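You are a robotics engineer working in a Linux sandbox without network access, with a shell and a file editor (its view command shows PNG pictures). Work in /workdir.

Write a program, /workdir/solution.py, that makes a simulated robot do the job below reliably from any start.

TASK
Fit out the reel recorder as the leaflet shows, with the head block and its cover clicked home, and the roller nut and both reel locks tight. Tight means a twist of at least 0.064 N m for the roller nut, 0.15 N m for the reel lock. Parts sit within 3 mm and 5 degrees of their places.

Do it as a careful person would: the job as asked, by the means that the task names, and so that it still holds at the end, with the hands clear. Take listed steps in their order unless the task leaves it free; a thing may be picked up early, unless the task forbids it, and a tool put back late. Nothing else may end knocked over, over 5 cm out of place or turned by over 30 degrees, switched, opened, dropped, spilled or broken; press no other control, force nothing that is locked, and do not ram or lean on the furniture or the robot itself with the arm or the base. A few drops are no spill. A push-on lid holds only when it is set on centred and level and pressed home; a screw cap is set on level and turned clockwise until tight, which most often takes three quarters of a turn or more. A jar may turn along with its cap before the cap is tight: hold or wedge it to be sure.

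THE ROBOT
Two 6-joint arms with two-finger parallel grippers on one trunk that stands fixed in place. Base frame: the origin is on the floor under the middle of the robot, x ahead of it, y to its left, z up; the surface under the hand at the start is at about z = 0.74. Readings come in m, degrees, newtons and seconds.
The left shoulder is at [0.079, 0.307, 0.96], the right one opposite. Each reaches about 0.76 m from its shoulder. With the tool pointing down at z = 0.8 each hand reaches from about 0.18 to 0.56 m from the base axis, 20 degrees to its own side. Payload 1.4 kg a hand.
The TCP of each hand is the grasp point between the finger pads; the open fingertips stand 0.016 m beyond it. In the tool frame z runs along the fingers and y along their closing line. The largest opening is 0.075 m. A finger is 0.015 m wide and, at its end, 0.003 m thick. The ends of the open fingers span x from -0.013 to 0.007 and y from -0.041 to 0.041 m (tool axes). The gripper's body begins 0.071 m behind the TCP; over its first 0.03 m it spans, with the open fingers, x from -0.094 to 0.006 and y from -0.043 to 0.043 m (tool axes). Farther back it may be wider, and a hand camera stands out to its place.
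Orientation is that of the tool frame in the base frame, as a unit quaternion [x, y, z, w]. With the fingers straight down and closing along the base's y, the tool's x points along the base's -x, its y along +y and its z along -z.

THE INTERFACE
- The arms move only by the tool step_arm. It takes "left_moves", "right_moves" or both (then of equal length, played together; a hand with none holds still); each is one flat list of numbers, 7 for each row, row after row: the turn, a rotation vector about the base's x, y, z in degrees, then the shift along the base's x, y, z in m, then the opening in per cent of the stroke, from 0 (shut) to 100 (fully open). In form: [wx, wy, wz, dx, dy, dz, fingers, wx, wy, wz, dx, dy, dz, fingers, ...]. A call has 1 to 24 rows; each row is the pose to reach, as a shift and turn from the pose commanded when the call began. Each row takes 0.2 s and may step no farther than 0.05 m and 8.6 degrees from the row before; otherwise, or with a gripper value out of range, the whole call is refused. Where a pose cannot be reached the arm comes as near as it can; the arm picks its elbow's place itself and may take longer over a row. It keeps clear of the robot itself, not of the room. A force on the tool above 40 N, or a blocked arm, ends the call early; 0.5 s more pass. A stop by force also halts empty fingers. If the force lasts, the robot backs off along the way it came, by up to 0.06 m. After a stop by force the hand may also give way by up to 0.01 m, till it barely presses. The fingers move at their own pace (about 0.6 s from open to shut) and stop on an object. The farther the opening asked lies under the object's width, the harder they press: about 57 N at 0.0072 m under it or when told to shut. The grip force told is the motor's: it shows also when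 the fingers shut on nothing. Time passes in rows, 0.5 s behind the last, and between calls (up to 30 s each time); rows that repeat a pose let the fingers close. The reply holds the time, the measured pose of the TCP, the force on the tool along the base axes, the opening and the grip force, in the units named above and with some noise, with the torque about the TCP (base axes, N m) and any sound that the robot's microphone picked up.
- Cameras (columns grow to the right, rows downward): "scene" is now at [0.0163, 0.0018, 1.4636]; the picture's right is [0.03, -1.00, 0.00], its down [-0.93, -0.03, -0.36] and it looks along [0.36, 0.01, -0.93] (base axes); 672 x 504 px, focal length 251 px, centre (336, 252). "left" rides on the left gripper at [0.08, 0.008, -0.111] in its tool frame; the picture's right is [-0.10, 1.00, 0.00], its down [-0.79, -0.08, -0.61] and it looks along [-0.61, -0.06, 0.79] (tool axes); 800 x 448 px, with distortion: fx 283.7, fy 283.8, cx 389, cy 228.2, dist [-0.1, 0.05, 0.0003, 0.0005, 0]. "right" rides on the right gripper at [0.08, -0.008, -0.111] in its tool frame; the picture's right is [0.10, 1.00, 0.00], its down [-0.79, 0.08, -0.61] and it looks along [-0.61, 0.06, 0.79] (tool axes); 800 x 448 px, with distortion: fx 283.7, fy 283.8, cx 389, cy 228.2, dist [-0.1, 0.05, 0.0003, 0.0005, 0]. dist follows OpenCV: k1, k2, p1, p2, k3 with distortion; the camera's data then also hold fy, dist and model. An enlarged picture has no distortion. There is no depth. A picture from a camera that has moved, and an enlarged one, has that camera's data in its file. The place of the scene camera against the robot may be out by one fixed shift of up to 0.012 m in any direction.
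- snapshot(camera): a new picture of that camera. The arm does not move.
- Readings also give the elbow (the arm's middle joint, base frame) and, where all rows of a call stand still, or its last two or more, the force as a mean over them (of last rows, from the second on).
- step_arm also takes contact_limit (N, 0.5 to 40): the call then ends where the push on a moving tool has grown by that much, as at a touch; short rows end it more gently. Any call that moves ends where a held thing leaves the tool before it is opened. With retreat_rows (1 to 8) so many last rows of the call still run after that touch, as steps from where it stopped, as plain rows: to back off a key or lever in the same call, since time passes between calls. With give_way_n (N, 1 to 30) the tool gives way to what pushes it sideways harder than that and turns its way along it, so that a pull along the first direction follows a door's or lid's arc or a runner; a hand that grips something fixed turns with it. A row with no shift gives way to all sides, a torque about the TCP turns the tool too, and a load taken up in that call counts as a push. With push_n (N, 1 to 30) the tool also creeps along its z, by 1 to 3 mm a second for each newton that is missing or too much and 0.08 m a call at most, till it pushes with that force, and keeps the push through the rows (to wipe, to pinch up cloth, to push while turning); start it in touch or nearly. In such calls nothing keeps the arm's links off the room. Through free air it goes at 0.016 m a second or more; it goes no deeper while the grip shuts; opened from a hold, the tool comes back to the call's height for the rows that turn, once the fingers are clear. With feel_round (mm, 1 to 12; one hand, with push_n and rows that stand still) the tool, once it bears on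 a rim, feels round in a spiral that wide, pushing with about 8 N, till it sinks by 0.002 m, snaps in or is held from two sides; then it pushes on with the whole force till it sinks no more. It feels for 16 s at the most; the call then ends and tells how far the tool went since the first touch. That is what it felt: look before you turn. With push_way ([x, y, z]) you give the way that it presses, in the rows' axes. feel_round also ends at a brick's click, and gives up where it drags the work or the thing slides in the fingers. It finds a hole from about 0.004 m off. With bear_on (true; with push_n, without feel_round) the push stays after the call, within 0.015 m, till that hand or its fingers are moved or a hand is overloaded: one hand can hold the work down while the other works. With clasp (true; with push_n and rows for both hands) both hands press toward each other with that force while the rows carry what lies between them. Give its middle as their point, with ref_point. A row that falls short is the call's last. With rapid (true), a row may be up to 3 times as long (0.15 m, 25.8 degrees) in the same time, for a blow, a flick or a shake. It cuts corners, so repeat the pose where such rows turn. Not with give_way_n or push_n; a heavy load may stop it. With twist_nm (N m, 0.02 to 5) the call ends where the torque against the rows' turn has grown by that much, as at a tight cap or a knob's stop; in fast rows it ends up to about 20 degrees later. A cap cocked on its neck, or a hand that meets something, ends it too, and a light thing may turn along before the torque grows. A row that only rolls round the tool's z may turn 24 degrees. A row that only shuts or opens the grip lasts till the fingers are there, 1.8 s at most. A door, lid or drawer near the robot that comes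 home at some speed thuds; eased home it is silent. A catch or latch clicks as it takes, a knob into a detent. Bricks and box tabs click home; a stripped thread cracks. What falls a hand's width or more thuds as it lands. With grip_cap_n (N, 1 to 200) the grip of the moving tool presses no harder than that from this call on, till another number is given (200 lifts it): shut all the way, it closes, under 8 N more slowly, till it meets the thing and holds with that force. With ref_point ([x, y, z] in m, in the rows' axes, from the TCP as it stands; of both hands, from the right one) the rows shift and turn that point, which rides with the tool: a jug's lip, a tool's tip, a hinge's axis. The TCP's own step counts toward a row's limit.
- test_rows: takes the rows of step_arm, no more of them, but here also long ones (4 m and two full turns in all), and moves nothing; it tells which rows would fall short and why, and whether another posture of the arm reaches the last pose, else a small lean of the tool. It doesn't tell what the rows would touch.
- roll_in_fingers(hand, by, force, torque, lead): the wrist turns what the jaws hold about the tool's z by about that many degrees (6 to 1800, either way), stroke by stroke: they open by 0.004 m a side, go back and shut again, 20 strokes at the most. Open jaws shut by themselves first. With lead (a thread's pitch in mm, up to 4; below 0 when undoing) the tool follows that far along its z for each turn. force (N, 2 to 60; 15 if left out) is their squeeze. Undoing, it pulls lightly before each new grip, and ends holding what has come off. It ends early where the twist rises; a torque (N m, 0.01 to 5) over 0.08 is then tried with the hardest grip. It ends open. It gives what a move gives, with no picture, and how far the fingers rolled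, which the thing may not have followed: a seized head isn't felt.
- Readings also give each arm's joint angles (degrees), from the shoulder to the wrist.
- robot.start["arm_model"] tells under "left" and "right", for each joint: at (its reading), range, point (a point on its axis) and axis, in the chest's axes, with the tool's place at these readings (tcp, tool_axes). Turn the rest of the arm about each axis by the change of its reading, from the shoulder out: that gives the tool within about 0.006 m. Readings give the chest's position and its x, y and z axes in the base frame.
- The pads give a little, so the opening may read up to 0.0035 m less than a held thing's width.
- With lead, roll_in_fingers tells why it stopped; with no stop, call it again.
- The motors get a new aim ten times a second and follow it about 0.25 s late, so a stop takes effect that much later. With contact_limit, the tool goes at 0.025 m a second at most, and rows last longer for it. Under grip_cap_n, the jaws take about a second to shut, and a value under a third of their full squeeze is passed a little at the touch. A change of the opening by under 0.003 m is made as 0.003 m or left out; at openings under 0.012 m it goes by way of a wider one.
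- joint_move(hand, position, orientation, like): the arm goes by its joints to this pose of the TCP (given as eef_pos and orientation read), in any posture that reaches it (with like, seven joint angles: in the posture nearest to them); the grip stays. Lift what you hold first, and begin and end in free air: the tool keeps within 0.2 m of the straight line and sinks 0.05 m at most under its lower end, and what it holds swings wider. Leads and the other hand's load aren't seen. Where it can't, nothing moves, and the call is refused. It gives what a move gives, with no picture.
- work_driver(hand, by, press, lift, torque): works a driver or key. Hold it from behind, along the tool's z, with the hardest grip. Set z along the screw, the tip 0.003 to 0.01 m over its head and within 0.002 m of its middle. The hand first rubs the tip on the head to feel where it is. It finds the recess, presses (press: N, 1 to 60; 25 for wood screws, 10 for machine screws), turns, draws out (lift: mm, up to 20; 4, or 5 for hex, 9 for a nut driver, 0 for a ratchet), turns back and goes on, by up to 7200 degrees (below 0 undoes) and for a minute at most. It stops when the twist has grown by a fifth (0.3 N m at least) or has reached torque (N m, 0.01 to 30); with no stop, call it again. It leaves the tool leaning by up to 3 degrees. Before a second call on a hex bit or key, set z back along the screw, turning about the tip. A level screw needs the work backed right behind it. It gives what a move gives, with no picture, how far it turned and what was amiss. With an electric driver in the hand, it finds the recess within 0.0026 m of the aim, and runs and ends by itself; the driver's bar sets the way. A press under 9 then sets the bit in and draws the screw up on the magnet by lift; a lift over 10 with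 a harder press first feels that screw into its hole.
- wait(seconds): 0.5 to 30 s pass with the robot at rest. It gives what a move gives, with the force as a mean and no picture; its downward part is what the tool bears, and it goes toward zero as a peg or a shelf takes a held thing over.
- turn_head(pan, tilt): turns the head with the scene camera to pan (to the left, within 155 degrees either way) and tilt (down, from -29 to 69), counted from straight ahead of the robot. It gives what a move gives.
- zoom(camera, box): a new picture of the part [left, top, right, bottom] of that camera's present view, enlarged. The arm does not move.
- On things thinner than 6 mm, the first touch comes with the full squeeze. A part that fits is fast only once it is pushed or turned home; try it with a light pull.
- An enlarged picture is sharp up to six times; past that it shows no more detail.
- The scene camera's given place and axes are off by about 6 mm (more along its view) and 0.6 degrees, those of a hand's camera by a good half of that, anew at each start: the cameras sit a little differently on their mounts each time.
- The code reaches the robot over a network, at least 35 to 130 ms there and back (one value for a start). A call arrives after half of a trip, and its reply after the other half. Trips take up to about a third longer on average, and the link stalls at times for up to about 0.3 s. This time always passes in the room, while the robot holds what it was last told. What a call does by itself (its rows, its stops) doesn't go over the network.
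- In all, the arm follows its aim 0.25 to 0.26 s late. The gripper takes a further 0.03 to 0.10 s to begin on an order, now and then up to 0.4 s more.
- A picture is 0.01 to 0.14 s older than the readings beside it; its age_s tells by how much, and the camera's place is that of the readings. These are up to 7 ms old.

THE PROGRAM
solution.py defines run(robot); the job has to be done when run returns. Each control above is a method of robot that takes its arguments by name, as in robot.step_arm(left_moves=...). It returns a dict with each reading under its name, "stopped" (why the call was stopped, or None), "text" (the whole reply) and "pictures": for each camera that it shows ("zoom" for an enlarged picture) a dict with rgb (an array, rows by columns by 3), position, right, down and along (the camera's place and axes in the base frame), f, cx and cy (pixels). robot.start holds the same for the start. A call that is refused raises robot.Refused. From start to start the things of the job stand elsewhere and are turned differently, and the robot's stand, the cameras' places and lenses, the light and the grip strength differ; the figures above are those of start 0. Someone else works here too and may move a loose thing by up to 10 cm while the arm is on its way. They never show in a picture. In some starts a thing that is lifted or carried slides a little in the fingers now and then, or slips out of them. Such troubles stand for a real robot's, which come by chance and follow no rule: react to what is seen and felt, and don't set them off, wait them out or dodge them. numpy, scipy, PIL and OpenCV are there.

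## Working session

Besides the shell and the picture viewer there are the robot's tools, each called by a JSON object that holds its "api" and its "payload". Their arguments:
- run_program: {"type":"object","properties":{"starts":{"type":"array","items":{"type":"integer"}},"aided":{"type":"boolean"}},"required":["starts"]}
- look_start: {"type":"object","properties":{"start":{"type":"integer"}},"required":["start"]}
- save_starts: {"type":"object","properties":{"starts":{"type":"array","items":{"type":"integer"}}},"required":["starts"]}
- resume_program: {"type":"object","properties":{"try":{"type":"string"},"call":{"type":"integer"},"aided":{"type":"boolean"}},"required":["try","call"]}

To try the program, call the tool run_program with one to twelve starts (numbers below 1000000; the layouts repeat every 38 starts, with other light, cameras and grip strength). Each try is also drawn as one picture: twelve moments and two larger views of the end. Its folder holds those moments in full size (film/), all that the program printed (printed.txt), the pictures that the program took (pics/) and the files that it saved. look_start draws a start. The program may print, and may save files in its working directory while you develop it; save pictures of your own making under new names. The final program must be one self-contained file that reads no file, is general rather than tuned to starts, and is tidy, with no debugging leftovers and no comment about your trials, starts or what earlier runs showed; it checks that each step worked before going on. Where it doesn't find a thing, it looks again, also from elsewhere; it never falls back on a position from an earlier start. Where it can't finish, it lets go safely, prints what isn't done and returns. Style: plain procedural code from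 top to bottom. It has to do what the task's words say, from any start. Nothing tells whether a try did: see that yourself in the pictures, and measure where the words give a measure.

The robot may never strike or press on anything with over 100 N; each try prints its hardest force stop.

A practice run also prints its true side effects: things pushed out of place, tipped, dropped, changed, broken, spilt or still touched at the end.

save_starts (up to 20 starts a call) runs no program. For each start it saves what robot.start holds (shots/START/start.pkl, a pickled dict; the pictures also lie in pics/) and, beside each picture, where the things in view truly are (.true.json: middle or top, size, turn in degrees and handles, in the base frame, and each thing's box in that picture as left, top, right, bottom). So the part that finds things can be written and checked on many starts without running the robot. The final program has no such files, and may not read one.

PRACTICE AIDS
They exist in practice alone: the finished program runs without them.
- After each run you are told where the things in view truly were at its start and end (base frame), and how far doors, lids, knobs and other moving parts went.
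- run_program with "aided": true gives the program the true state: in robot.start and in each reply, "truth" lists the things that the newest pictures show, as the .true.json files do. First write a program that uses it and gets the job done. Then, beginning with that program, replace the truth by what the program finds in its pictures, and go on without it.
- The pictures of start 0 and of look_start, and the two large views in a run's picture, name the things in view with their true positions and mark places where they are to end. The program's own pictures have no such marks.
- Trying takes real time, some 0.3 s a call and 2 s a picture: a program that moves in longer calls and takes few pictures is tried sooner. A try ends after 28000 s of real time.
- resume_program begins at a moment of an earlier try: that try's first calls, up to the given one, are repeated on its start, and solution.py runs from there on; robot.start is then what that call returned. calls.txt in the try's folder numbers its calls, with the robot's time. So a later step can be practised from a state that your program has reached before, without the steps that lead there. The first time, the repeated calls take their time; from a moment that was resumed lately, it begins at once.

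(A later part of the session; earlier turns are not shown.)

View /workdir/runs/033_start68/film.png

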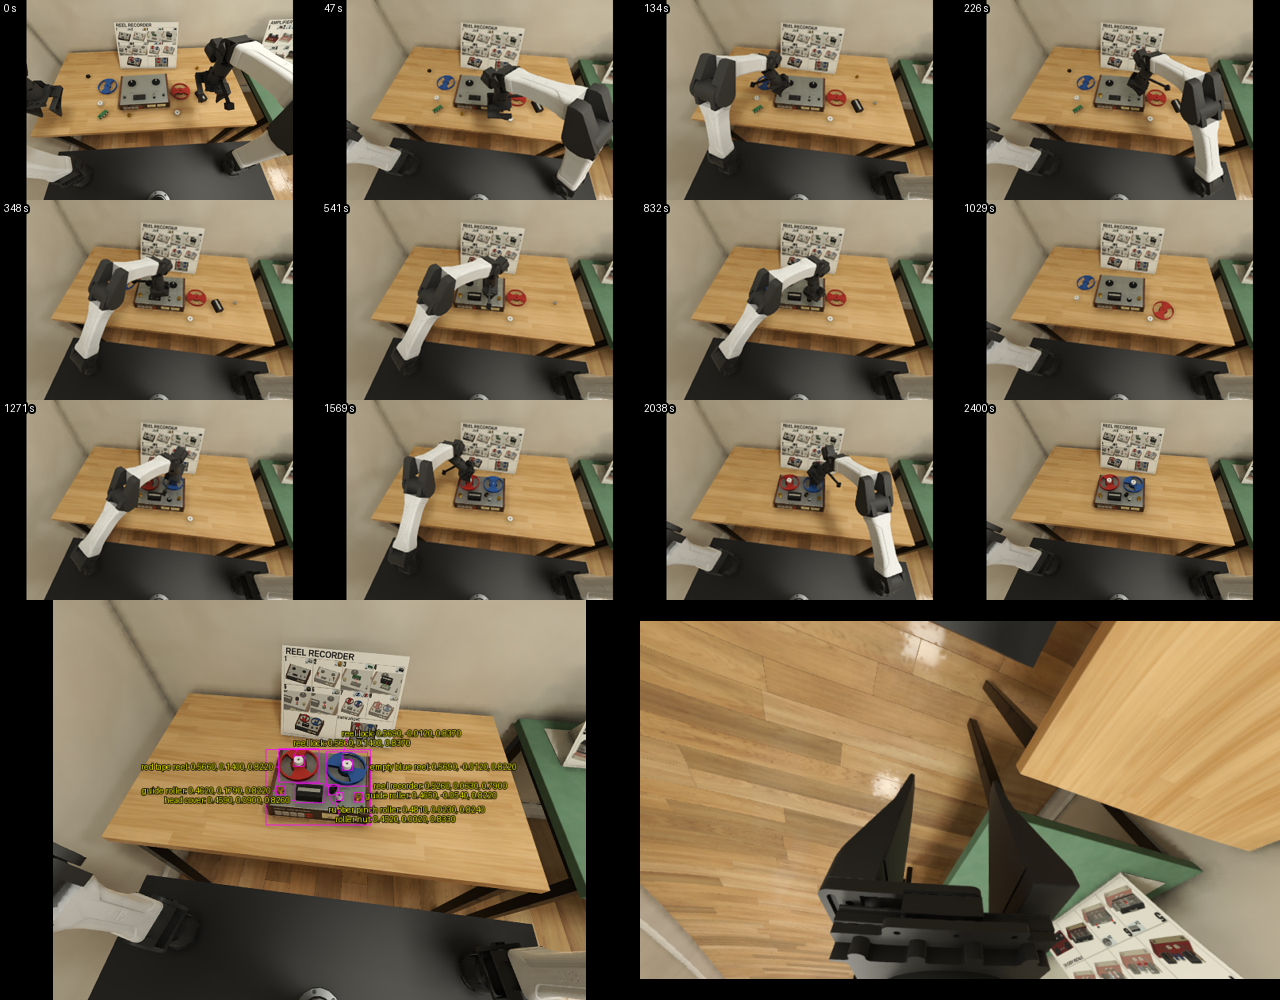

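```bash
cd /workdir && cat src/i_handling.py src/j_job.py
```

```text
# ---------------------------------------------------------------- taking a part up and setting it down

def held_blockers(arm):
    return placed(plain_shape(arm.held.kind), inv(arm.mount) @ arm.holding, True) if arm.held else []


def see_lying(job, arm, part, reach):
    """Measures a loose part from the hand above it.

    A reel is known by its outline alone, even in the hand's shadow, and is sought at every turn and at several heights.
    """
    rest(job)
    kind, view = part.kind, look(job, arm)
    close = enlarge(job, arm.hand, view, apply(part.pose, box_corners(kind, reach + 0.004)))
    blockers, guess = view.hand + placed(furniture(job), inv(view.pose)), inv(view.pose) @ part.pose
    yaws = DEG * (np.arange(-90, 90, 5) if kind.reel else np.arange(-9, 10, 3) if kind.period else np.zeros(1))
    flips = (0, math.pi) if kind.period > math.pi else (0,)
    fits, spread = [], [0.01, 0.01, 0.004, 0.015, 0.015, 0.06]
    for rise in (0, -0.004, 0.004, -0.008, 0.008) if kind.reel else (0,):
        if all(fit.share < 0.8 for fit in fits):
            fits += [fit_part(close, kind, guess @ upright(0, 0, rise, flip), spread, blockers, reach, yaws) for flip in flips]
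    fit = max(fits, key=lambda each: each.share)
    match = likeness(top_colour(close, kind, fit.pose), top_view(job, [view], 0.006).table, kind.colour)
    pose = view.pose @ fit.pose
    note("  lying", part.name, [round(each.share, 2) for each in fits], fit.count, "match", round(match, 2), tw(inv(part.pose) @ pose), "z", round(pose[2, 3], 4))  # DEV
    afloat = min(abs(pose[2, 3] - job.table), abs(pose[2, 3] - job.recorder[2, 3])) > 0.018
    if afloat or fit.share < (0.5 if match > 0.02 else 0.6 if kind.reel else 0.8):
        return False
    part.pose = upright(*pose[:3, 3], heading(pose))
    return True


def see_held(job, arm, view):
    """Measures how the part lies in the fingers; looks farther round if it has slid."""
    kind = arm.held.kind
    close = enlarge(job, arm.hand, view, apply(held_pose(arm), box_corners(kind, 0.008)))
    guess, spread = inv(arm.mount) @ arm.holding, [0.003] * 3 + [0.05] * 3
    fit = fit_part(close, kind, guess, spread, view.hand, 0.003)
    if fit.share < 0.7:
        yaws = np.arange(-30, 31, 6) * DEG if kind.reel else (0.0,)
        for tip in (-20, -10, 0, 10, 20):
            other = fit_part(close, kind, inv(arm.mount) @ turn("y", tip * DEG) @ arm.holding, spread, view.hand, 0.01, yaws)
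            fit = max(fit, other, key=lambda each: each.share - 0.05 * (each is other))
    note("  held", round(fit.share, 2), fit.count, tw(inv(guess) @ fit.pose))  # DEV
    if fit.share > 0.45:
        arm.holding = arm.mount @ fit.pose
    return fit.share > 0.45


def take_hold(job, arm, pose, hold, force):
    """Closes the fingers on a part that stands at this pose; tells whether they have it by its whole width."""
    arm.hold = hold
    straight(job, arm, pose @ hold.tool, 0.008)
    if (tool_pose(arm) - pose @ hold.tool)[2, 3] > BLOCKED:
        return False
    settle(job, arm, pose, inv(hold.tool), (0.0015, 0.0018, 1.5 * DEG, hold.slack), tries=3)
    arm.holding = inv(hold.tool)
    arm.holding[[0, 2], 3] = (inv(tool_pose(arm)) @ pose)[[0, 2], 3]
    grip(job, arm, 0, grip_cap_n=force)
    trace(job, arm, "gripped")  # DEV
    return abs(arm.opening - hold.width) < 0.003


def let_go(job, arm, rise=0.035):
    arm.held = None
    grip(job, arm, max(arm.hold.opening, arm.opening + 0.008))
    take_bearings(job, arm)
    straight(job, arm, shift(0, 0, rise) @ tool_pose(arm), 0.012)
    rest(job)


def look_closer(job, arm, part, tool, reach):
    """Measures a part that is to be reached with this tool pose; if it does not show, its place becomes unknown."""
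    if see_lying(job, arm, part, reach):
        return True
    avoid(job, arm, tool)
    job.false_leads.append(part.pose[:2, 3])
    part.pose = None
    return False


def pick_up(job, part, plan):
    """Takes a part from the table.  Where it is not found, or is lost, its place becomes unknown."""
    arm, hold, part.pose = plan.arm, plan.hold, plan.pose
    tool = part.pose @ hold.tool
    make_room(job, arm)
    arm.fingers = 100 * hold.opening / STROKE
    if not travel(job, arm, shift(0, 0, 0.05) @ tool):
        avoid(job, arm, tool)
        return False
    for reach in (0.025, 0.005):
        if not look_closer(job, arm, part, tool, reach) or abs(wrap(heading(part.pose) - heading(plan.pose))) > 30 * DEG:
            return False
        if angles_for(arm, part.pose @ hold.tool)[2] < min(22 * DEG, angles_for(arm, tool)[2] - 4 * DEG):
            return False
        if reach > 0.01:
            above = shift(0, 0, part.kind.height - part.kind.low + 0.005) @ part.pose
            straight(job, arm, above @ hold.tool)
            settle(job, arm, above, inv(hold.tool), (0.002, 0.003, 1.5 * DEG, hold.slack))
    lying, part.pose = part.pose, None
    if take_hold(job, arm, lying, hold, 30):
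        arm.held, arm.source = part, lying[:2, 3]
        straight(job, arm, shift(0, 0, 0.025) @ tool_pose(arm))
        rest(job)
        if has_part(arm):
            if see_held(job, arm, look(job, arm)):
                return True
            straight(job, arm, shift(0, 0, -0.025) @ tool_pose(arm))
    avoid(job, arm, tool)
    let_go(job, arm)
    return False


def drag(job, part, plan):
    """Draws a part over the table with the shut fingers as a hook."""
    arm, tips = plan.arm, shift(0, 0, 0.016)

    def tools():
        return drag_tools(arm, part, plan.stop, plan.style[None])[:, 0]

    def over(height):
        first = tools()[0]
        return shift(0, 0, (part.pose - first @ tips)[2, 3] + part.kind.height + height) @ first

    make_room(job, arm)
    arm.fingers = 0.0
    send(job, arm, [arm.aim] * 4, grip_cap_n=10)
    travel(job, arm, over(0.04))
    for reach, height in ((0.02, 0.015), (0.006, 0.006)):
        if not look_closer(job, arm, part, tools()[0], reach):
            return
        straight(job, arm, over(height), 0.008)
    settle(job, arm, over(0.006) @ tips, tips, (0.0015, 0.004, 4 * DEG, 5 * DEG), tries=4)
    straight(job, arm, tools()[0], 0.003, down=0.5)
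    path, back = tools(), (part.pose - plan.stop)[:2, 3]
    if (tool_pose(arm) - path[0])[2, 3] < BLOCKED:
        follow(job, arm, within_reach(arm, path, LEAST_BEND / 2), 0.005, down=1.0)
        part.pose = plan.stop
    straight(job, arm, shift(*back / norm(back) * 0.004, 0.05) @ tool_pose(arm), 0.01)
    avoid(job, arm, path[0])
    if not see_lying(job, arm, part, 0.03):
        part.pose = None


def set_down(job, arm, spot):
    """Stands the held part on the table."""
    part = arm.held
    travel(job, arm, shift(0, 0, 0.02) @ spot @ inv(arm.holding))
    rest(job)
    if has_part(arm):
        see_held(job, arm, look(job, arm))
        straight(job, arm, shift(0, 0, -0.004) @ spot @ inv(arm.holding), 0.005, down=1.5)
        press(job, arm, arm.angles, 0)
        part.pose = upright(*held_pose(arm)[:2, 3], job.table, heading(held_pose(arm)))
    let_go(job, arm)


def put_back(job, arm):
    """Stands the held part near where it came from, at a spot and turn that leave the hand room."""
    if not has_part(arm):
        let_go(job, arm)
        return
    spots = np.concatenate([look_alikes(shift(*spot), 30 * DEG) for spot in free_spots(job, arm.held, 0.04, True)])
    costs = pose_costs(job, arm, spots @ inv(arm.holding), arm.hold.opening, obstacles(job, arm.held), 0.03)
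    set_down(job, arm, spots[(np.minimum(costs, 1e4) + 10 * norm(spots[:, :2, 3] - arm.source, axis=1)).argmin()])


# ---------------------------------------------------------------- putting a part on its pin

def press_home(job, arm, part, seat, least=14):
    """Slides the held part down its pin and presses it on, harder and harder; tells whether it got down or clicked."""
    goal = shift(0, 0, THREAD_TURNS * part.lead) @ seat
    goal = goal @ turn("z", heading(inv(goal) @ held_pose(arm)) * part.kind.round) @ inv(arm.holding)
    straight(job, arm, goal, 0.004, down=2)
    angles = within_reach(arm, goal, LEAST_BEND / 2)
    if part.clicks:
        arm.fingers = 0.0
        send(job, arm, [arm.aim] * 3, grip_cap_n=200)
    for force in (6,) if part.lead else (8, 14, 20, 26, 32, 38, 44):
        finished = part.clicks and job.clicked or press(job, arm, angles, force)
        short = (tool_pose(arm) - goal)[2, 3] + GIVE * force
        home = job.clicked if part.clicks else short < 0.0025 if part.lead else short < 0.004 and force >= least
        note("  press", force, tw(inv(goal @ arm.holding) @ held_pose(arm)), job.clicked, home)  # DEV
        if home or not finished:
            break
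    press(job, arm, (angles + arm.angles) / 2 if home else arm.angles, 0)
    rest(job)
    return job.clicked if part.clicks else home


def see_seat(job, arm, view, seat, reach=0.0):
    """Places the seat by the deck in this picture, which also goes into the calibration if it was searched for."""
    fit = sight_deck(job, view, reach, held_blockers(arm), seat.pose @ inv(seat.on_deck))
    if fit and reach:
        calibrate(job, arm, view, fit)
    if fit:
        seat.pose = view.pose @ fit.pose @ seat.on_deck
    return fit is not None


def over_seat(part, seat, height):
    """The part's pose so high over its pin, and over the head block where it is to cover that."""
    return shift(0, 0, max(part.pin, BLOCK_TOP) - part.seat[2, 3] + height) @ seat.pose


def choose_seat(job, arm, part):
    """The held part's seat, turned as suits the arm; None if the arm cannot get the part there."""
    poses, unlike = seat_options(job, part)
    things, tools = obstacles(job, part), poses @ inv(arm.holding)
    costs = np.minimum(pose_costs(job, arm, tools, arm.hold.opening, things, 0.035),
                       pose_costs(job, arm, poses @ arm.hold.tool, arm.hold.opening, things, 0.035) + 2)
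    costs += unlike + 1.2 * np.cos(angles_for(arm, tools)[:, 5]) ** 2 * (not part.kind.period)
    pose = poses[costs.argmin()]
    seat = SimpleNamespace(pose=pose, on_deck=inv(job.recorder) @ pose, rise=part.pin - part.seat[2, 3], tried=[], drift=np.zeros(2))
    return seat if costs.min() < np.inf else None


def bring_over_seat(job, arm, part):
    """Carries the part to above its pin and gives its seat; None if the part is lost or the deck does not show."""
    for _ in range(2):
        seat = choose_seat(job, arm, part)
        make_room(job, arm)
        if seat is None or not travel(job, arm, over_seat(part, seat, 0.025) @ inv(arm.holding)):
            return None
        rest(job)
        view = look(job, arm)
        if not has_part(arm) or not see_held(job, arm, view):
            return None
        if see_seat(job, arm, view, seat, 0.015):
            return seat
        avoid(job, arm, seat.pose @ inv(arm.holding))
        follow_recorder(job)
    return None


def dip(job, arm, seat, spot, allowed):
    """Lines the part up by sight and lowers it onto the pin with the shoulder alone, which keeps the other joints' play out of it."""
    slope = jacobian(arm, arm.angles, held_pose(arm)[:3, 3])[:3, 1]
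    slant, top = slope[:2] / slope[2], shift(*spot, seat.rise)
    for attempt in range(5):
        limits = (allowed * (1 + attempt / 6), 0.0017, 1.2 * DEG, arm.hold.slack / 2)
        if not settle(job, arm, shift(*slant * HOVER, HOVER) @ seat.pose @ top, arm.holding, limits, slant, 3) and attempt:
            break
        see_seat(job, arm, look(job, arm), seat)
    note("  lined up", attempt, "roll %.0f" % (arm.angles[5] / DEG))  # DEV
    drop = (held_pose(arm) - seat.pose @ top)[2, 3] + 0.002
    follow(job, arm, [arm.angles - [0, drop / slope[2], 0, 0, 0, 0]], 0.003)
    press(job, arm, arm.angles, 4)


def see_contact(job, arm, seat):
    """Where the held part's foot is, counted from the top of the pin; None if it has slid in the fingers."""
    view, before = look(job, arm), arm.holding
    see_seat(job, arm, view, seat)
    see_held(job, arm, view)
    old, new = (apply(inv(arm.mount) @ holding, [0, 0, arm.held.kind.height]) for holding in (before, arm.holding))
    if not has_part(arm) or norm(np.cross(old, new)) / norm(old) > 0.0007:
        return None
    arm.holding = before
    note("CONTACT", arm.held.name, tw(inv(seat.pose @ shift(0, 0, seat.rise)) @ held_pose(arm)))  # DEV
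    return (inv(seat.pose) @ held_pose(arm))[:3, 3] - [0, 0, seat.rise]


def lift_off(job, arm, seat, height):
    """Raises the held part straight up to this height over the top of the pin."""
    straight(job, arm, shift(0, 0, max(0.0, (seat.pose - held_pose(arm))[2, 3] + seat.rise + height)) @ tool_pose(arm), 0.006)


def likeliest_spot(seat, ray):
    """Where the pin most likely is, after the spots tried in vain; sight is least sure along the camera's ray."""
    ticks = np.arange(-4, 4.1, 0.25) * MM
    spots = np.stack(np.meshgrid(ticks, ticks), -1).reshape(-1, 2)
    along = (ray @ seat.pose[:3, :2]) / ray[2]
    doubt = 0.0007 ** 2 * np.eye(2) + 0.0005 ** 2 * np.outer(along, along)
    chance = (1 + (spots @ inv(doubt) * spots).sum(1) / 6) ** -4
    for tried in seat.tried:
        chance *= 1 - 0.9 * np.exp(-(norm(spots - tried, axis=1) / 0.001) ** 4)
    return spots[chance.argmax()]


def find_pin(job, arm, part, seat):
    """Gets the part started on its pin.

    One camera tells poorly how far off the held part is, so the part is first stood on the
    pin's top beside its hole: there its height, and with that its distance, is known.
    """
    dip(job, arm, seat, (0.004, 0), 0.001)
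    foot = see_contact(job, arm, seat)
    if foot is None or abs(foot[2] - 0.001) > 0.005:
        return foot is not None and foot[2] < 0 and norm(foot[:2]) < 0.005
    ray = (held_pose(arm) - tool_pose(arm) @ arm.mount)[:3, 3]
    arm.holding = inv(tool_pose(arm)) @ shift(*-ray * foot[2] / ray[2]) @ held_pose(arm)
    for _ in range(5):
        spot = likeliest_spot(seat, ray)
        note("SPOT", spot * 1000, seat.drift * 1000)  # DEV
        lift_off(job, arm, seat, HOVER)
        dip(job, arm, seat, spot - seat.drift, 0.0005)
        foot = see_contact(job, arm, seat)
        if foot is not None and foot[2] > -0.002 and norm(foot[:2] - spot) < 0.0012:
            press(job, arm, arm.angles, 20 if part.clicks else 10)
            press(job, arm, arm.angles, 0)
            if part.clicks and job.clicked:
                return True
            foot = see_contact(job, arm, seat)
        if foot is None or foot[2] < -0.002:
            return foot is not None and norm(foot[:2]) < 0.004
        seat.tried.append(foot[:2])
        seat.drift = np.clip(seat.drift + 0.5 * (foot[:2] - spot), -0.003, 0.003)
    return False


def put_on(job, arm, part):
    """Gets the held part onto its pin and presses it down; one that leaves the fingers there may be on it too."""
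    seat = bring_over_seat(job, arm, part)
    if seat is None:
        return False
    part.seat, part.home = seat.on_deck, False
    straight(job, arm, over_seat(part, seat, 0.008) @ inv(arm.holding), 0.008)
    settle(job, arm, over_seat(part, seat, 0.008), arm.holding, (0.0015, 0.003, 1.5 * DEG, arm.hold.slack), tries=3)
    see_seat(job, arm, look(job, arm), seat)
    for _ in range(2):
        job.clicked = False
        straight(job, arm, seat.pose @ shift(0, 0, seat.rise + 0.007) @ inv(arm.holding), 0.005)
        if find_pin(job, arm, part, seat):
            part.home = press_home(job, arm, part, seat.pose)
            if part.home or (not part.lead and (held_pose(arm) - seat.pose)[2, 3] < seat.rise - 0.003):
                part.seat = part.seat @ turn("z", heading(inv(seat.pose) @ held_pose(arm)) * part.kind.round)
                return True
        lift_off(job, arm, seat, 0.007)
        if not has_part(arm) or not see_held(job, arm, look(job, arm)):
            break
    avoid(job, arm, tool_pose(arm))
    lift_off(job, arm, seat, 0.035)
    return not has_part(arm)


def see_fitted(job, arm, part):
    """Where a part that was let go stands against its seat, and where the seat is; None if it is not on its pin."""
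    view, rise = look(job, arm), part.pin - part.seat[2, 3]
    seat = inv(view.pose) @ job.recorder @ part.seat
    part.seated = False
    others = placed(deck_shape(job), inv(view.pose) @ job.recorder, True)
    deck = sight_deck(job, view, 0.01, placed(plain_shape(part.kind), seat @ shift(0, 0, THREAD_TURNS * part.lead / 2), True))
    seat, play = (deck.pose @ part.seat, 0.0003) if deck else (seat, 0.002)
    close = enlarge(job, arm.hand, view, apply(view.pose @ seat, box_corners(part.kind, 0.012)))
    fits = []
    for play in (play, 0.003):
        spread = [play, play, 0.004, 0.02, 0.02, 0.1 if part.kind.period else 1e-4]
        fits += [refine([close], part.kind.shape, seat @ shift(0, 0, height), spread, view.hand + others, (4, 3, 2, 1.5, 1, 0.6, 0.4))
                 for height in np.arange(0, rise + 0.001, 0.0025)]
        fit = max(fits, key=lambda each: each.share)
        if fit.share > 0.55:
            break
    note("FITTED", part.name, round(fit.share, 2), fit.count, tw(inv(seat) @ fit.pose), part.home)  # DEV
    part.seated = fit.share > 0.4
    return SimpleNamespace(seat=view.pose @ seat, height=np.clip((inv(seat) @ fit.pose)[2, 3], 0, rise)) if part.seated else None


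def check_fitted(job, arm, part):
    """Looks for a part on its pin from where the hand is, and then from other sides."""
    seen = see_fitted(job, arm, part)
    for _ in range(2):
        if seen is None:
            avoid(job, arm, tool_pose(arm))
            tools = look_alikes(job.recorder @ part.seat, 0) @ arm.hold.tool
            tool = tools[pose_costs(job, arm, tools, arm.hold.opening, obstacles(job, part), 0.035).argmin()]
            travel(job, arm, shift(0, 0, 0.04) @ tool)
            rest(job)
            seen = see_fitted(job, arm, part)
    return seen


def press_again(job, part, plan):
    """Takes hold of a part that is not home, and presses it harder."""
    arm = plan.arm
    note("PRESS", arm.hand, round(plan.hold.pitch / DEG), round(plan.cost, 1))  # DEV
    make_room(job, arm)
    arm.hold, arm.fingers = plan.hold, 100 * plan.hold.opening / STROKE
    travel(job, arm, shift(0, 0, 0.035) @ job.recorder @ part.seat @ plan.turned @ plan.hold.tool)
    rest(job)
    seen = see_fitted(job, arm, part)
    if seen and take_hold(job, arm, seen.seat @ shift(0, 0, seen.height) @ plan.turned, plan.hold, 30):
        part.home = press_home(job, arm, part, seen.seat @ plan.turned, 20)
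    if not part.home:
        avoid(job, arm, tool_pose(arm))
    let_go(job, arm)


# ---------------------------------------------------------------- screwing

def swing(job, arm, axis, tool, first, last, drop=0.0, **options):
    """Turns the tool round an upright axis from one heading to another."""
    shares = np.linspace(0, 1, int(abs(first - last) / (5 * DEG)) + 2)[1:]
    poses = np.array([shift(0, 0, -drop * share) @ axis @ turn("z", first + (last - first) * share) @ tool for share in shares])
    return follow(job, arm, within_reach(arm, poses, LEAST_BEND / 2), **options)


def stroke(job, arm, part, plan, axis):
    """Turns the gripped nut as far as the wrist or the twist allows, and lets go of it; gives the angle and whether the twist ended it."""
    tool, middle = plan.hold.tool, plan.first - plan.span / 2
    begin = middle + wrap(heading(inv(axis) @ tool_pose(arm) @ inv(tool)) - middle)
    swing(job, arm, axis, tool, begin, plan.first - plan.span, part.lead * plan.span / (2 * math.pi), down=2, twist_nm=1.5 * part.torque)
    end = middle + wrap(heading(inv(axis) @ tool_pose(arm) @ inv(tool)) - middle)
    stalled = "torque" in (job.reply["stopped"] or "")
    note("  stroke", stalled, "turned %.0f total %.0f" % ((begin - end) / DEG, (part.turned + begin - end) / DEG), job.reply[arm.hand + "_ft_torque"], job.reply["stopped"])  # DEV
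    grip(job, arm, plan.hold.opening - 0.004)
    take_bearings(job, arm)
    swing(job, arm, axis, tool, end, plan.first)
    return begin - end, stalled


def screw_down(job, part):
    """Turns a nut down stroke by stroke, till fresh grips cannot turn it with well over the twist asked for.

    The twist also rises by chance, so the more of the thread is left, the more stalls in a row it takes.
    """
    plan = plan_strokes(job, part)
    if plan is None:
        return False
    arm, thread, stalls = plan.arm, THREAD_TURNS * 2 * math.pi, 0
    note("STROKES", arm.hand, round(plan.hold.pitch / DEG), round(plan.span / DEG), round(plan.cost, 1))  # DEV
    make_room(job, arm)
    arm.hold, arm.fingers = plan.hold, 100 * plan.hold.opening / STROKE
    travel(job, arm, job.recorder @ part.seat @ shift(0, 0, 0.035) @ turn("z", plan.first) @ plan.hold.tool)
    rest(job)
    seen = check_fitted(job, arm, part)
    if seen is None:
        return False
    foot, tight = upright(*seen.seat[:3, 3], heading(seen.seat)), False
    travel(job, arm, foot @ shift(0, 0, 0.035) @ turn("z", plan.first) @ plan.hold.tool)
    for _ in range(int(1.3 * thread / plan.span) + 8):
        axis = foot @ shift(0, 0, 0.0015 + part.lead * max(0.0, thread - part.turned) / (2 * math.pi))
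        if tight or not take_hold(job, arm, axis @ turn("z", plan.first), plan.hold, 25):
            break
        angle, stalled = stroke(job, arm, part, plan, axis)
        part.turned += angle
        stalls = stalled * (1 + stalls * (angle < 35 * DEG))
        tight = stalls >= (2 if part.turned > thread - 10 * DEG else 3 if part.turned > thread - 160 * DEG else 5)
    if not tight:
        avoid(job, arm, tool_pose(arm))
    let_go(job, arm)
    seen = check_fitted(job, arm, part)
    return tight and seen is not None and (part.turned > 0.9 * thread or seen.height < 0.003)


# ---------------------------------------------------------------- the job

def set_up(robot):
    job = SimpleNamespace(robot=robot, reply=robot.start, arms=[make_arm(robot.start, hand) for hand in HANDS], table=TABLE_HEIGHT,
                          recorder=None, leaflet=None, scene_fix=np.eye(4), calibration=np.zeros(21), clicked=False, poor_views=[], false_leads=[])
    job.parts = [SimpleNamespace(name=name, kind=KINDS[name], seat=shift(*np.array(seat) * MM), pin=pin * MM, lead=lead * MM, torque=torque,
                                 clicks=name.startswith("head"), pose=None, seated=False, home=False, turned=0.0, done=False)
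                 for name, seat, pin, lead, torque in STEPS]
    for arm in job.arms:
        fit_mount(arm, prepare(robot.start["pictures"][arm.hand]))
    return job


def choose_twin(job, part):
    """Of two like parts, takes for this seat the one that makes both moves easier."""
    twin = next((other for other in loose_parts(job) if other is not part and other.kind is part.kind and other.pose is not None), None)
    if twin:
        before = plan_move(job, part).cost + plan_move(job, twin).cost
        part.pose, twin.pose = twin.pose, part.pose
        if plan_move(job, part).cost + plan_move(job, twin).cost > before:
            part.pose, twin.pose = twin.pose, part.pose


def bring(job, part):
    """One go at getting a part onto its pin; gives the arm that did it."""
    choose_twin(job, part)
    plan = plan_move(job, part)
    note("PLAN", part.name, plan.arm.hand, plan.hold and round(plan.hold.pitch / DEG), round(plan.cost, 1), plan.stop is not None, "call", job.robot.n)  # DEV
    if not np.isfinite(plan.cost):
        part.pose = None
    elif plan.hold is None:
        drag(job, part, plan)
    elif not pick_up(job, part, plan):
        return None
    elif plan.stop is not None:
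        set_down(job, plan.arm, plan.stop)
    elif put_on(job, plan.arm, part):
        let_go(job, plan.arm)
        return plan.arm
    else:
        put_back(job, plan.arm)
    return None


def make_fast(job, arm, part):
    """Screws a part on its pin tight, or sees to it that it is home."""
    if part.lead:
        part.seated = True
        return any(part.seated and screw_down(job, part) for _ in range(3))
    for attempt in range(4):
        seen = check_fitted(job, arm, part)
        if seen is None or (job.clicked if part.clicks else part.home and (attempt or seen.height < 0.0065)):
            return seen is not None
        plan = plan_press(job, part)
        if attempt == 3 or not np.isfinite(plan.cost):
            break
        press_again(job, part, plan)
        arm = plan.arm
    return False


def install(job, part):
    for _ in range(12):
        if job.robot.n > 2200: break  # DEV
        if part.pose is None and not find_again(job, part):
            job.false_leads.clear()
            if not find_again(job, part):
                break
        arm = bring(job, part)
        if arm and make_fast(job, arm, part):
            return True
        if part.seated:
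            break
    return False


def do_steps(job):
    if not survey_furniture(job) or not calibrate_arms(job):
        print("The recorder or its leaflet was not found.")
        return
    survey_parts(job, job.parts)
    corners = [part.pose[:2, 3] for part in job.parts if part.pose is not None]
    job.ground = ConvexHull(np.vstack(corners + [recorder_body(job)[0].points[:, :2]])).equations
    for part in job.parts:
        part.done = install(job, part)
        report(job, part)  # DEV
        if not part.done:
            return


def run(robot):
    robot = Counter(robot)  # DEV
    job = set_up(robot)
    try:
        do_steps(job)
    except robot.Refused as refusal:
        print(f"The robot refused a call: {refusal}")
    for arm in job.arms:
        if arm.held:
            put_back(job, arm)
        elif has_part(arm):
            let_go(job, arm)
        park(job, arm)
    undone = [part.name for part in job.parts if not part.done]
    print("Not done: " + ", ".join(undone) if undone else "All parts are fitted.")
```

```bash
cd /workdir && grep -n "PLAN\|FITTED\|CONTACT\|SPOT\|REPORT\|press" runs/033_start68/log.txt | sed -n 1,110p | cut -c1-200
```

```text
69:PLAN guide roller left 24 4.3 False call 43
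118:CONTACT guide roller [ 3.89 -0.44  2.09  0.13 -0.4  -1.1 ]
119:SPOT [0. 0.] [0. 0.]
139:CONTACT guide roller [-0.21 -0.61 -9.67  1.02  1.22  0.27]
142:  press 8 [-0.13  0.14 -0.63  0.22  0.16 -0.16] False False
144:  press 14 [-0.61  0.44 -1.26  0.39  0.22 -0.21] False True
151:FITTED guide roller 0.74 406 [ 0.03  0.44  0.74 -1.55  0.01 -0.  ] True
153:PLAN guide roller right None 16.3 True call 92
179:PLAN guide roller right 18 3.6 False call 113
224:CONTACT guide roller [ 3.06 -1.18  2.01  0.6  -0.87 -0.53]
225:SPOT [0. 0.] [0. 0.]
279:CONTACT guide roller [ 0.37 -0.75 -9.73  1.75  0.01  3.11]
282:  press 8 [ 0.09  0.39 -0.7   0.44  0.32  0.17] False False
284:  press 14 [ 0.33  0.78 -1.75  0.57  0.33  0.18] False True
291:FITTED guide roller 0.7 406 [ 0.06  0.44  0.92 -1.33  0.02  0.  ] True
293:PLAN head block left 6 2.4 False call 176
341:CONTACT head block [ 4.43  0.83  3.1  -0.37 -0.96 -0.02]
342:SPOT [0. 0.] [0. 0.]
377:CONTACT head block [  0.33  -0.74 -11.96  -0.93   1.19  -0.02]
381:  press 8 [ 0.6  -0.75 -1.08 -0.07  0.13 -0.1 ] False False
383:  press 14 [ 0.41 -1.21 -1.81 -0.16  0.18 -0.18] False False
385:  press 20 [-0.05 -2.25 -3.66 -0.34  0.29 -0.19] True True
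392:FITTED head block 0.83 451 [-0.7  -0.14  0.5  -0.38 -0.45 -0.09] True
394:PLAN head cover right 36 11.7 False call 234
453:CONTACT head cover [ 3.5   0.19  0.74  0.6  -0.32  0.01]
454:SPOT [0. 0.] [0. 0.]
508:CONTACT head cover [ 1.04  0.16 -4.55  0.67  1.16  0.37]
512:  press 8 [-0.19 -0.76 -0.24 -0.3   0.43 -0.02] False False
514:  press 14 [-1.08  0.31 -2.4  -0.2   0.64  0.06] True True
521:FITTED head cover 0.91 477 [ 0.3   0.13 -0.14 -0.5  -0.09 -0.03] True
523:PLAN pinch roller left None 16.2 True call 305
551:PLAN pinch roller left 18 3.7 False call 327
596:CONTACT pinch roller [ 4.66 -0.91  1.07  0.58 -0.47  0.54]
597:SPOT [0. 0.] [0. 0.]
647:CONTACT pinch roller [  1.05   0.15 -12.29   2.48  -0.38  -3.78]
650:  press 8 [-0.25  1.05 -2.26  0.3  -0.25 -0.05] False False
652:  press 14 [ 0.76  1.43 -2.87  0.38 -0.32  0.04] False True
659:FITTED pinch roller 0.7 249 [ 0.66  0.24 -0.83 -2.33  0.59 -0.  ] True
661:PLAN roller nut right 18 3.5 False call 388
718:CONTACT roller nut [ 3.88 -0.41  1.84  0.36 -0.5  -0.53]
719:SPOT [0. 0.] [0. 0.]
744:CONTACT roller nut [ 0.15  0.6  -4.54  1.35  0.71 -1.73]
747:  press 6 [0.21 0.93 0.   0.34 0.21 0.06] False True
761:FITTED roller nut 0.89 233 [ 0.09  0.55  7.41 -0.6  -0.93  0.  ] True
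915:FITTED roller nut 0.9 248 [-0.12  0.42  1.61 -0.9  -0.81 -0.  ] True
917:PLAN red reel right 0 26.1 True call 551
951:PLAN red reel left 42 15.7 False call 578
1014:CONTACT red reel [ 3.04  0.53  0.08  0.46 -1.01  0.05]
1015:SPOT [0. 0.] [0. 0.]
1067:CONTACT red reel [  0.3    1.03 -10.81   1.26  -0.53  -0.04]
1070:  press 8 [-0.44  0.43 -1.46  0.37  0.06 -0.08] False False
1072:  press 14 [-0.45  1.05 -2.46  0.03  0.11 -0.27] False True
1079:FITTED red reel 0.87 384 [-0.31 -0.04  0.12  0.1  -0.02  1.21] True
1081:PLAN blue reel left 36 14.2 False call 649
1137:CONTACT blue reel [ 4.33 -0.17  0.95  0.81 -0.8   0.22]
1138:SPOT [0. 0.] [0. 0.]
1192:CONTACT blue reel [ 0.09 -0.15  0.05  1.54  0.16 -0.27]
1199:CONTACT blue reel [-0.11 -0.59 -0.06  1.48  0.18 -0.3 ]
1200:SPOT [0.25 0.75] [-0.05 -0.3 ]
1254:CONTACT blue reel [ 0.23  1.72  0.06  2.25  0.05 -0.13]
1261:CONTACT blue reel [-0.03  1.26  0.07  2.37 -0.04 -0.12]
1262:SPOT [0.75 0.25] [-0.19 -0.04]
1316:CONTACT blue reel [ 1.12  0.52  0.    2.21 -0.52 -0.03]
1323:CONTACT blue reel [ 0.88  0.1  -0.02  2.12 -0.48 -0.08]
1324:SPOT [-0.75  0.25] [-0.13 -0.11]
1378:CONTACT blue reel [-0.87  0.31 -0.04  2.29 -0.04 -0.08]
1385:CONTACT blue reel [-1.03 -0.09 -0.04  2.2  -0.   -0.18]
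1386:SPOT [-0.5  -1.75] [-0.27 -0.29]
1440:CONTACT blue reel [  0.37  -1.59 -21.73   3.13  -1.25   0.06]
1443:  press 8 [ 0.29 -0.06 -2.13  0.2  -0.09 -0.01] False False
1445:  press 14 [ 0.03  1.19 -3.66  0.31 -0.07 -0.28] False True
1452:FITTED blue reel 0.83 422 [ 0.83  0.08  0.34 -0.33  0.44  0.97] True
1454:PLAN reel lock left 24 5.3 False call 833
1512:CONTACT reel lock [ 3.79 -0.92  2.06  0.13 -0.71  1.83]
1513:SPOT [0. 0.] [0. 0.]
1542:CONTACT reel lock [ 0.27  0.58 -6.14  1.75  0.06  0.03]
1545:  press 6 [ 0.42  0.36 -0.88  0.33 -0.01 -0.08] False True
1555:FITTED reel lock 0.68 289 [ 0.06  0.34  8.01 -0.8  -0.03  0.  ] True
1564:FITTED reel lock 0.67 270 [ 0.03  0.21  8.09 -1.18 -0.12  0.  ] True
1571:FITTED reel lock 0.69 295 [ 0.19  0.12  7.52 -0.75  0.26 -0.  ] True
1755:FITTED reel lock 0.64 284 [-0.29 -0.07  0.49  0.07 -0.72  0.  ] True
1757:PLAN reel lock right 36 11.6 False call 1016
1851:CONTACT reel lock [ 3.04 -6.46  2.44 -4.23 -0.17  0.61]
1852:SPOT [0. 0.] [0. 0.]
1963:CONTACT reel lock [  8.35  23.47 -11.22   6.31  -0.69  -0.67]
1978:PLAN reel lock right 36 12.8 False call 1134
2026:CONTACT reel lock [ 4.06  0.51  1.78  0.33 -0.86  1.27]
2027:SPOT [0. 0.] [0. 0.]
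2077:CONTACT reel lock [-0.45  1.79 -5.7   2.35 -0.13 -0.19]
2080:  press 6 [-0.27  1.68 -0.85  0.73  0.01 -0.2 ] False True
2090:FITTED reel lock 0.77 299 [-1.22  3.11  8.91 -0.91 -0.57 -0.  ] True
2358:FITTED reel lock 0.82 304 [-1.02  3.1   1.49 -0.68 -0.19 -0.  ] True
```

```bash
cd /workdir && cat src/f_looking.py src/b_shapes.py; cat tmp/mm.py
```

```text
# ---------------------------------------------------------------- looking with the hands' cameras

def look(job, arm):
    """A picture from a hand's camera, placed by the present calibration."""
    view = prepare(listen(job, job.robot.snapshot(camera=arm.hand))["pictures"][arm.hand])
    view.pose = tool_pose(arm) @ arm.mount
    view.hand = placed(hand_shape(arm.opening), inv(arm.mount))
    return view


def enlarge(job, camera, view, points, most=5.0):
    """An enlarged picture of what lies round these points (base frame)."""
    spots = pixels(view, apply(inv(view.pose), points))
    scale = np.clip(1 / (np.ptp(spots, axis=0) / view.size).max(), 1, most)
    half = view.size / scale / 2
    middle = np.clip((spots.min(0) + spots.max(0)) / 2, half, view.size - half)
    box = [int(value) for value in (*middle - half, *middle + half)]
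    close = prepare(listen(job, job.robot.zoom(camera=camera, box=box))["pictures"]["zoom"])
    close.pose = view.pose
    return close


def box_corners(kind, spare=0.0):
    half = (kind.half + spare) / MM
    return np.vstack([rectangle(0, 0, *half, z) for z in (-spare / MM, (kind.height + spare) / MM)]) * MM


def fit_mount(arm, view):
    """Finds from the open fingers in a picture where the camera truly sits on the hand."""
    shape, prior = finger_shape(arm.opening), inv(arm.given_mount)
    for seed in sorted(itertools.product((-6, 0, 6), (-6, 0, 6), (-14, -7, 0, 7, 14)), key=norm):
        if arm.mount_share > 0.88:
            break
        fit = refine([view], shape, shift(*np.array(seed) * MM) @ prior, [0.005] * 3 + [0.003] * 3, (), (12, 8, 6, 4, 2.5, 1.5, 1), prior)
        if fit.share > arm.mount_share:
            arm.mount, arm.mount_share = inv(fit.pose), fit.share


def plain_shape(kind):
    """A reel may turn and is a mere drum when it is not the thing looked for."""
    return PLAIN_REEL if kind.reel else kind.shape


def deck_shape(job):
    """The deck with all that has been fitted to it."""
    return DECK + [piece for part in job.parts if part.seated for piece in placed(plain_shape(part.kind), part.seat)]


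def sight_deck(job, view, reach=0.0, blockers=(), last_seen=None):
    """Fits the deck in a hand's picture, in the camera's frame; None where it does not show.

    Edges that run side by side can hold a fit a little off, so it is shaken to see if it settles better.
    """
    shape, guess, blockers = deck_shape(job), inv(view.pose) @ job.recorder, view.hand + list(blockers)
    spread = [0.02] * 3 + [0.06] * 3
    fit = refine([view], shape, guess, spread, blockers, (10, 8, 6, 4, 2.5, 1.5, 1))
    if last_seen is not None and fit.share < 0.85:
        fit = max(fit, refine([view], shape, inv(view.pose) @ last_seen, spread, blockers, (5, 3, 2, 1), guess), key=lambda each: each.share)
    if reach and fit.share < 0.8:
        for seed in scan(view, shape, guess, reach, 0.003, np.arange(-6, 7, 3) * DEG, blockers):
            fit = max(fit, refine([view], shape, seed, spread, blockers, (10, 8, 6, 4, 2.5, 1.5, 1)), key=lambda each: each.share)
    for step in np.array([(2, 2, 2), (-2, -2, 2), (2, -2, -2), (-2, 2, -2)]) * MM:
        if fit.share < 0.93:
            fit = max(fit, refine([view], shape, fit.pose @ shift(*step), spread, blockers, (8, 5, 3, 2, 1), guess), key=lambda each: each.share)
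    note("  deck", round(fit.share, 2), fit.count, tw(inv(guess) @ fit.pose), fit.doubt * [1e3, 1e3, 1e3, 57, 57, 57])  # DEV
    return fit if fit.share > 0.58 and fit.count > 60 else None


def calibrate(job, arm, view, fit):
    """Adds a sighting of the deck, and fits both arms' joint offsets and sag and the recorder's place to all of them."""
    job.sightings.append((arm, arm.angles.copy(), fit))
    spread = np.r_[[0.01, 0.01, 2 * DEG], 2 * ([1.5 * DEG] * 6 + [0.001, 0.001, 0.006])]

    def use(values):
        x, y, yaw = job.surveyed + values[:3] * spread[:3]
        job.recorder = upright(x, y, job.table + DECK_HEIGHT, yaw)
        for each, own in zip(job.arms, (values * spread)[3:].reshape(2, 9)):
            each.offsets, each.sag = own[:6], own[6:]

    def misses(values):
        use(values)
        found = [to_twist(inv(tool_pose(each, angles)) @ job.recorder @ inv(each.mount @ seen.pose))
                 / np.hypot([0.001] * 3 + [0.3 * DEG] * 3, seen.doubt[[0, 0, 2, 3, 3, 5]]) for each, angles, seen in job.sightings]
        return np.concatenate(found + [values])

    job.calibration = least_squares(misses, job.calibration, loss="soft_l1", f_scale=2.0, max_nfev=8).x
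    use(job.calibration)
    view.pose = tool_pose(arm) @ arm.mount


def likeness(colours, table, colour):
    """How well colours match one that is given against the table's."""
    ratio = np.log((colours + 2) / (table + 2))
    tints = np.stack([ratio.mean(-1), ratio[..., 0] - ratio[..., 1], ratio[..., 2] - ratio[..., 1]], -1)
    return np.exp(-0.5 * (((tints - colour) / (np.array([0.3, 0.1, 0.1]) + 0.17 * np.abs(colour))) ** 2).sum(-1))


def top_colour(view, kind, pose):
    """The colour of a part's top, if it has this pose in the camera's frame."""
    return np.median(colours_at(view.rgb, pixels(view, apply(pose, circle(0, 0, kind.ring, kind.height / MM)[None] * MM)))[0], 0)


def fit_part(view, kind, guess, spread, blockers, reach, yaws=(0.0,)):
    """The best fit of a part near a guess, both in the camera's frame."""
    seeds = [guess] + scan(view, kind.shape, guess, reach, max(0.0007, reach / 12), yaws, blockers)
    spread = [*spread[:5], spread[5] if kind.period else 1e-4]
    fits = [refine([view], kind.shape, seed, spread, blockers, (4, 3, 2, 1.5, 1, 0.6, 0.4)) for seed in seeds]
    best = max(fits, key=lambda fit: fit.share).pose
    for step in (-0.005, 0.005):
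        seed = shift(*best[:3, 3] / norm(best[:3, 3]) * step) @ best
        fits.append(refine([view], kind.shape, seed, spread, blockers, (2, 1.5, 1, 0.6, 0.4), best))
    return max(fits, key=lambda fit: fit.share)


# ---------------------------------------------------------------- shapes (given in mm)
# A shape is a list of convex solids and flat loops.  "dark" is +1 where an outline is darker
# inside than outside, -1 where it is lighter, 0 where any change of colour will do, and None
# for a solid that only hides other things.

def circle(x, y, radius, z, count=36, first=0.0, last=360.0):
    angles = np.linspace(first, last, count, endpoint=last - first < 360) * DEG
    return np.c_[x + radius * np.cos(angles), y + radius * np.sin(angles), np.full(count, z)]


def rectangle(x, y, half_x, half_y, z):
    return np.array([[x + a * half_x, y + b * half_y, z] for a, b in ((-1, -1), (1, -1), (1, 1), (-1, 1))], float)


def solid(corners, dark=0):
    points = np.vstack(corners) * MM
    planes = np.unique(ConvexHull(points).equations.round(7), axis=0)
    return SimpleNamespace(points=points, planes=planes, dark=dark, closed=True)


def loop(points, dark=0, closed=True, lip=0.0):
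    """An edge on a face that looks up; its inside lies to the left of its run.  From outside, the foot of its lip shows instead."""
    return SimpleNamespace(points=np.array(points, float) * MM, planes=None, dark=dark, closed=closed, lip=lip * MM)


def drum(x, y, profile, dark=0, count=36):
    return solid([circle(x, y, radius, z, count) for radius, z in profile], dark)


def slab(x, y, half_x, half_y, bottom, top, dark=0, bevel=0.0):
    corners = [rectangle(x, y, half_x, half_y, bottom), rectangle(x, y, half_x, half_y, top - bevel)]
    return solid(corners + [rectangle(x, y, half_x - bevel, half_y - bevel, top)], dark)


def placed(shape, pose, hidden=False):
    """The shape in another frame; if hidden, only what it covers up."""
    result = []
    for piece in shape:
        if piece.planes is None and hidden:
            continue
        planes = None if piece.planes is None else piece.planes @ inv(pose)
        result.append(SimpleNamespace(**dict(vars(piece), points=apply(pose, piece.points), planes=planes, dark=None if hidden else piece.dark)))
    return result


def post(x, y, radius, bottom, top):
    return drum(x, y, [(radius + 0.3, bottom), (radius + 0.3, top)], None, 10)


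DECK_HEIGHT = 0.070
POSTS = ((-77, 43, 6, 31), (77, 43, 6, 31), (-77, 43, 26, 6), (77, 43, 26, 6), (-117, -62, 5, 24), (117, -62, 5, 24),
         (61, -74, 5, 27), (61, -54, 4, 17), (-48, -66, 5, 18), (-8, -66, 5, 18))
DECK = [
    loop([(141, -104, 0), (141, 104, 0)], -1, False), loop([(-141, 104, 0), (-141, -104, 0)], -1, False),
    loop([(135, 111.1, 0), (-135, 111.1, 0)], 0, False, 3.5), loop([(-135, -110, 0), (135, -110, 0)], 0, False, 3),
    slab(-28, -66, 36, 17, 0, 6, 1, 1), post(-48, -66, 3, 6, 18), post(-8, -66, 2, 6, 18),
    post(61, -74, 3, 4, 27), post(61, -54, 3.5, 0, 17),
    *(drum(x, 43, [(25.9, 0), (25.9, 5), (24.9, 6)], 1) for x in (-77, 77)),
    *(post(x, 43, 4, 6, 31) for x in (-77, 77)),
    *(drum(x, y, [(7.9, 0), (7.9, 3), (6.9, 4)], 1, 24) for x, y in ((-117, -62), (117, -62), (61, -74))),
    *(post(x, -62, 3, 4, 24) for x in (-117, 117)),
]


LEAFLET = [loop([(-212, 0, 2), (212, 0, 2), (212, 139, 274), (-212, 139, 274)], -1)]
LEAFLET_LEAN = 27 * DEG


def reel_shape():
    shape = [loop(circle(0, 0, 64.2, 12, 72)), loop(circle(0, 0, 4.25, 12, 20)), drum(0, 0, [(22.7, 0), (22.7, 12)], None, 20)]
    outer, inner = 55.4, 49.5
    for middle in (0, 180):
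        window = np.vstack([circle(0, 0, 58.1, 12, 20, middle - outer, middle + outer), circle(0, 0, 22.7, 12, 12, middle + inner, middle - inner)])
        blade = np.vstack([circle(0, 0, 63.7, 12, 6, middle + outer, middle + 180 - outer), circle(0, 0, 22, 12, 2, middle + inner, middle + 180 - inner)])
        shape += [loop(window), solid([blade, blade - [0, 0, 12]], None)]
    return shape


def kind(shape, size, period, grips, low, colour, ring):
    """Size: half length, half width and height.  Period: the turn after which the part looks the same.
    Grips: (heading of the closing line, width).  Low: the finger tips' height over the part's foot.
    The colour shows on a ring of this radius on the top.
    """
    return SimpleNamespace(shape=shape, half=np.array(size[:2]) * MM, height=size[2] * MM, period=period * DEG,
                           round=size[0] == size[1], reel=size[0] == size[1] and period > 0,
                           grips=[(angle * DEG, width * MM) for angle, width in grips], low=low * MM, colour=colour, ring=ring)


# Colours are given against the table's, as logarithms: lightness, red over green, blue over green.
WOOD, BLACK = (0, 0, 0), (-1.65, -0.17, 0.3)
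KINDS = {
    "guide roller": kind(
        [drum(0, 0, [(11.33, 0.3), (11.33, 3.2)]), drum(0, 0, [(9.2, 2), (9.2, 12)], None, 16), drum(0, 0, [(11.3, 12.5), (11.3, 15.4)]),
         loop(circle(0, 0, 10.75, 16)), loop(circle(0, 0, 10.75, 3.85), 1), loop(circle(0, 0, 3.35, 16, 20))],
        (11, 11, 16), 0, [(0, 22)], 2.5, (-0.6, 0.1, -0.9), 7.5),
    "pinch roller": kind(
        [drum(0, 0, [(14.42, 0.5), (14.42, 11.3), (13.7, 12)], 1), loop(circle(0, 0, 6.6, 12, 24), -1), loop(circle(0, 0, 3.35, 12, 20))],
        (14, 14, 12), 0, [(0, 28)], 2.5, BLACK, 10.5),
    "roller nut": kind(
        [drum(0, 0, [(10.6, 3.8), (10.6, 13)]), loop(circle(0, 0, 9.85, 14)), loop(circle(0, 0, 3.35, 14, 20))],
        (10, 10, 14), 0, [(0, 20)], 3.5, (0.1, -0.17, 0.29), 7),
    "reel lock": kind(
        [drum(0, 0, [(15.25, 4.1), (15.25, 16.8), (14.3, 18)]), loop(circle(0, 0, 14.85, 17.4), -1), loop(circle(0, 0, 4.35, 18, 20), 1)],
        (15, 15, 18), 0, [(0, 29)], 4.5, (0.36, -0.21, 0.35), 9.5),
    "head block": kind(
        [slab(0, 1.6, 30, 10.4, 0, 19), loop(rectangle(0, 1.6, 30, 10.4, 19)), slab(0, -11, 23, 3, 3, 16, None),
         loop(circle(-20, 0, 3.33, 19, 20), 1), loop(circle(20, 0, 2.35, 19, 16), 1)],
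        (30, 14, 19), 360, [(90, 26), (0, 60)], 4.5, (-0.6, -0.77, -0.15), 7.5),
    "head cover": kind(
        [slab(0, 0, 39.4, 20.4, 0.3, 32, 1, 0.6), loop(rectangle(0, 0, 34, 6.25, 32), -1)],
        (39.5, 20.5, 32), 180, [(90, 41)], 12, (-1.3, -0.14, 0.27), 16),
    "red reel": kind(reel_shape(), (64, 64, 12), 180, [(0, 51)], 2.5, (-0.55, 0.87, 0.19), 15),
    "blue reel": kind(reel_shape(), (64, 64, 12), 180, [(0, 44)], 2.5, (-0.5, -0.7, 0.87), 15),
}
PLAIN_REEL = [loop(circle(0, 0, 64.2, 12, 72)), drum(0, 0, [(64.2, 0.2), (64.2, 11.8)], 0, 72)]

# A finger's cross-sections from its tip: z, front x, back x, thickness.
FINGER = ((16, 6, -4.6, 1.9), (14.5, 7, -7.5, 2.4), (-9.8, 7, -25, 6.6), (-30, 7, -38.4, 14.6), (-70, 7, -90, 30))


def finger_piece(side, opening, levels, spare, dark):
    corners = [(x, side * (opening / MM / 2 + y), z + spare) for z, front, back, thick in levels
               for x in (front + spare, back - spare) for y in (-spare, thick + spare)]
    return solid([corners], dark)


def finger_shape(opening):
    return [finger_piece(side, opening, *piece) for side in (-1, 1) for piece in ((FINGER[:3], 0, 1), (FINGER[2:], 1, None))]


def hand_shape(opening):
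    """What fingers and gripper body hide, in the tool frame."""
    fingers = [finger_piece(side, opening, levels, 0.8, None) for side in (-1, 1) for levels in (FINGER[:3], FINGER[2:])]
    return fingers + [slab(-44, 0, 56, 52, -130, -66, None)]


# The leaflet's steps: kind, seat on the deck (mm), top of the pin that it goes over (mm), thread pitch (mm), twist (N m).
STEPS = (("guide roller", (-117, -62, 4), 24, 0, 0), ("guide roller", (117, -62, 4), 24, 0, 0),
         ("head block", (-28, -66, 6), 18, 0, 0), ("head cover", (-28, -66, 0), 6, 0, 0),
         ("pinch roller", (61, -74, 4), 27, 0, 0), ("roller nut", (61, -74, 16), 27, 1.0, 0.064),
         ("red reel", (-77, 43, 6), 31, 0, 0), ("blue reel", (77, 43, 6), 31, 0, 0),
         ("reel lock", (-77, 43, 18), 31, 1.25, 0.15), ("reel lock", (77, 43, 18), 31, 1.25, 0.15))
THREAD_TURNS = 6
BLOCK_TOP = 0.025
import sys,glob,cv2,numpy as np,os
run,cols,w=sys.argv[1],int(sys.argv[2]),int(sys.argv[3]); kinds=sys.argv[4].split(',')
lo,hi=map(int,sys.argv[5].split('-'))
fs=[f for f in glob.glob(f'runs/{run}/pics/*.png') if lo<=int(os.path.basename(f).split('_')[0])<=hi and os.path.basename(f).split('_')[1][:-4] in kinds]
fs.sort(key=lambda f:int(os.path.basename(f).split('_')[0]))
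h=int(w*0.56); ims=[]
for f in fs:
    im=cv2.imread(f); s=min(w/im.shape[1],h/im.shape[0]); im=cv2.resize(im,None,fx=s,fy=s,interpolation=cv2.INTER_AREA)
    c=np.zeros((h,w,3),np.uint8); c[:im.shape[0],:im.shape[1]]=im[:h,:w]; cv2.putText(c,os.path.basename(f)[:-4],(4,16),0,0.5,(255,0,255),1); ims.append(c)
while len(ims)%cols: ims.append(np.zeros((h,w,3),np.uint8))
cv2.imwrite('tmp/m.png',np.vstack([np.hstack(ims[i:i+cols]) for i in range(0,len(ims),cols)])); print(len(fs))
```

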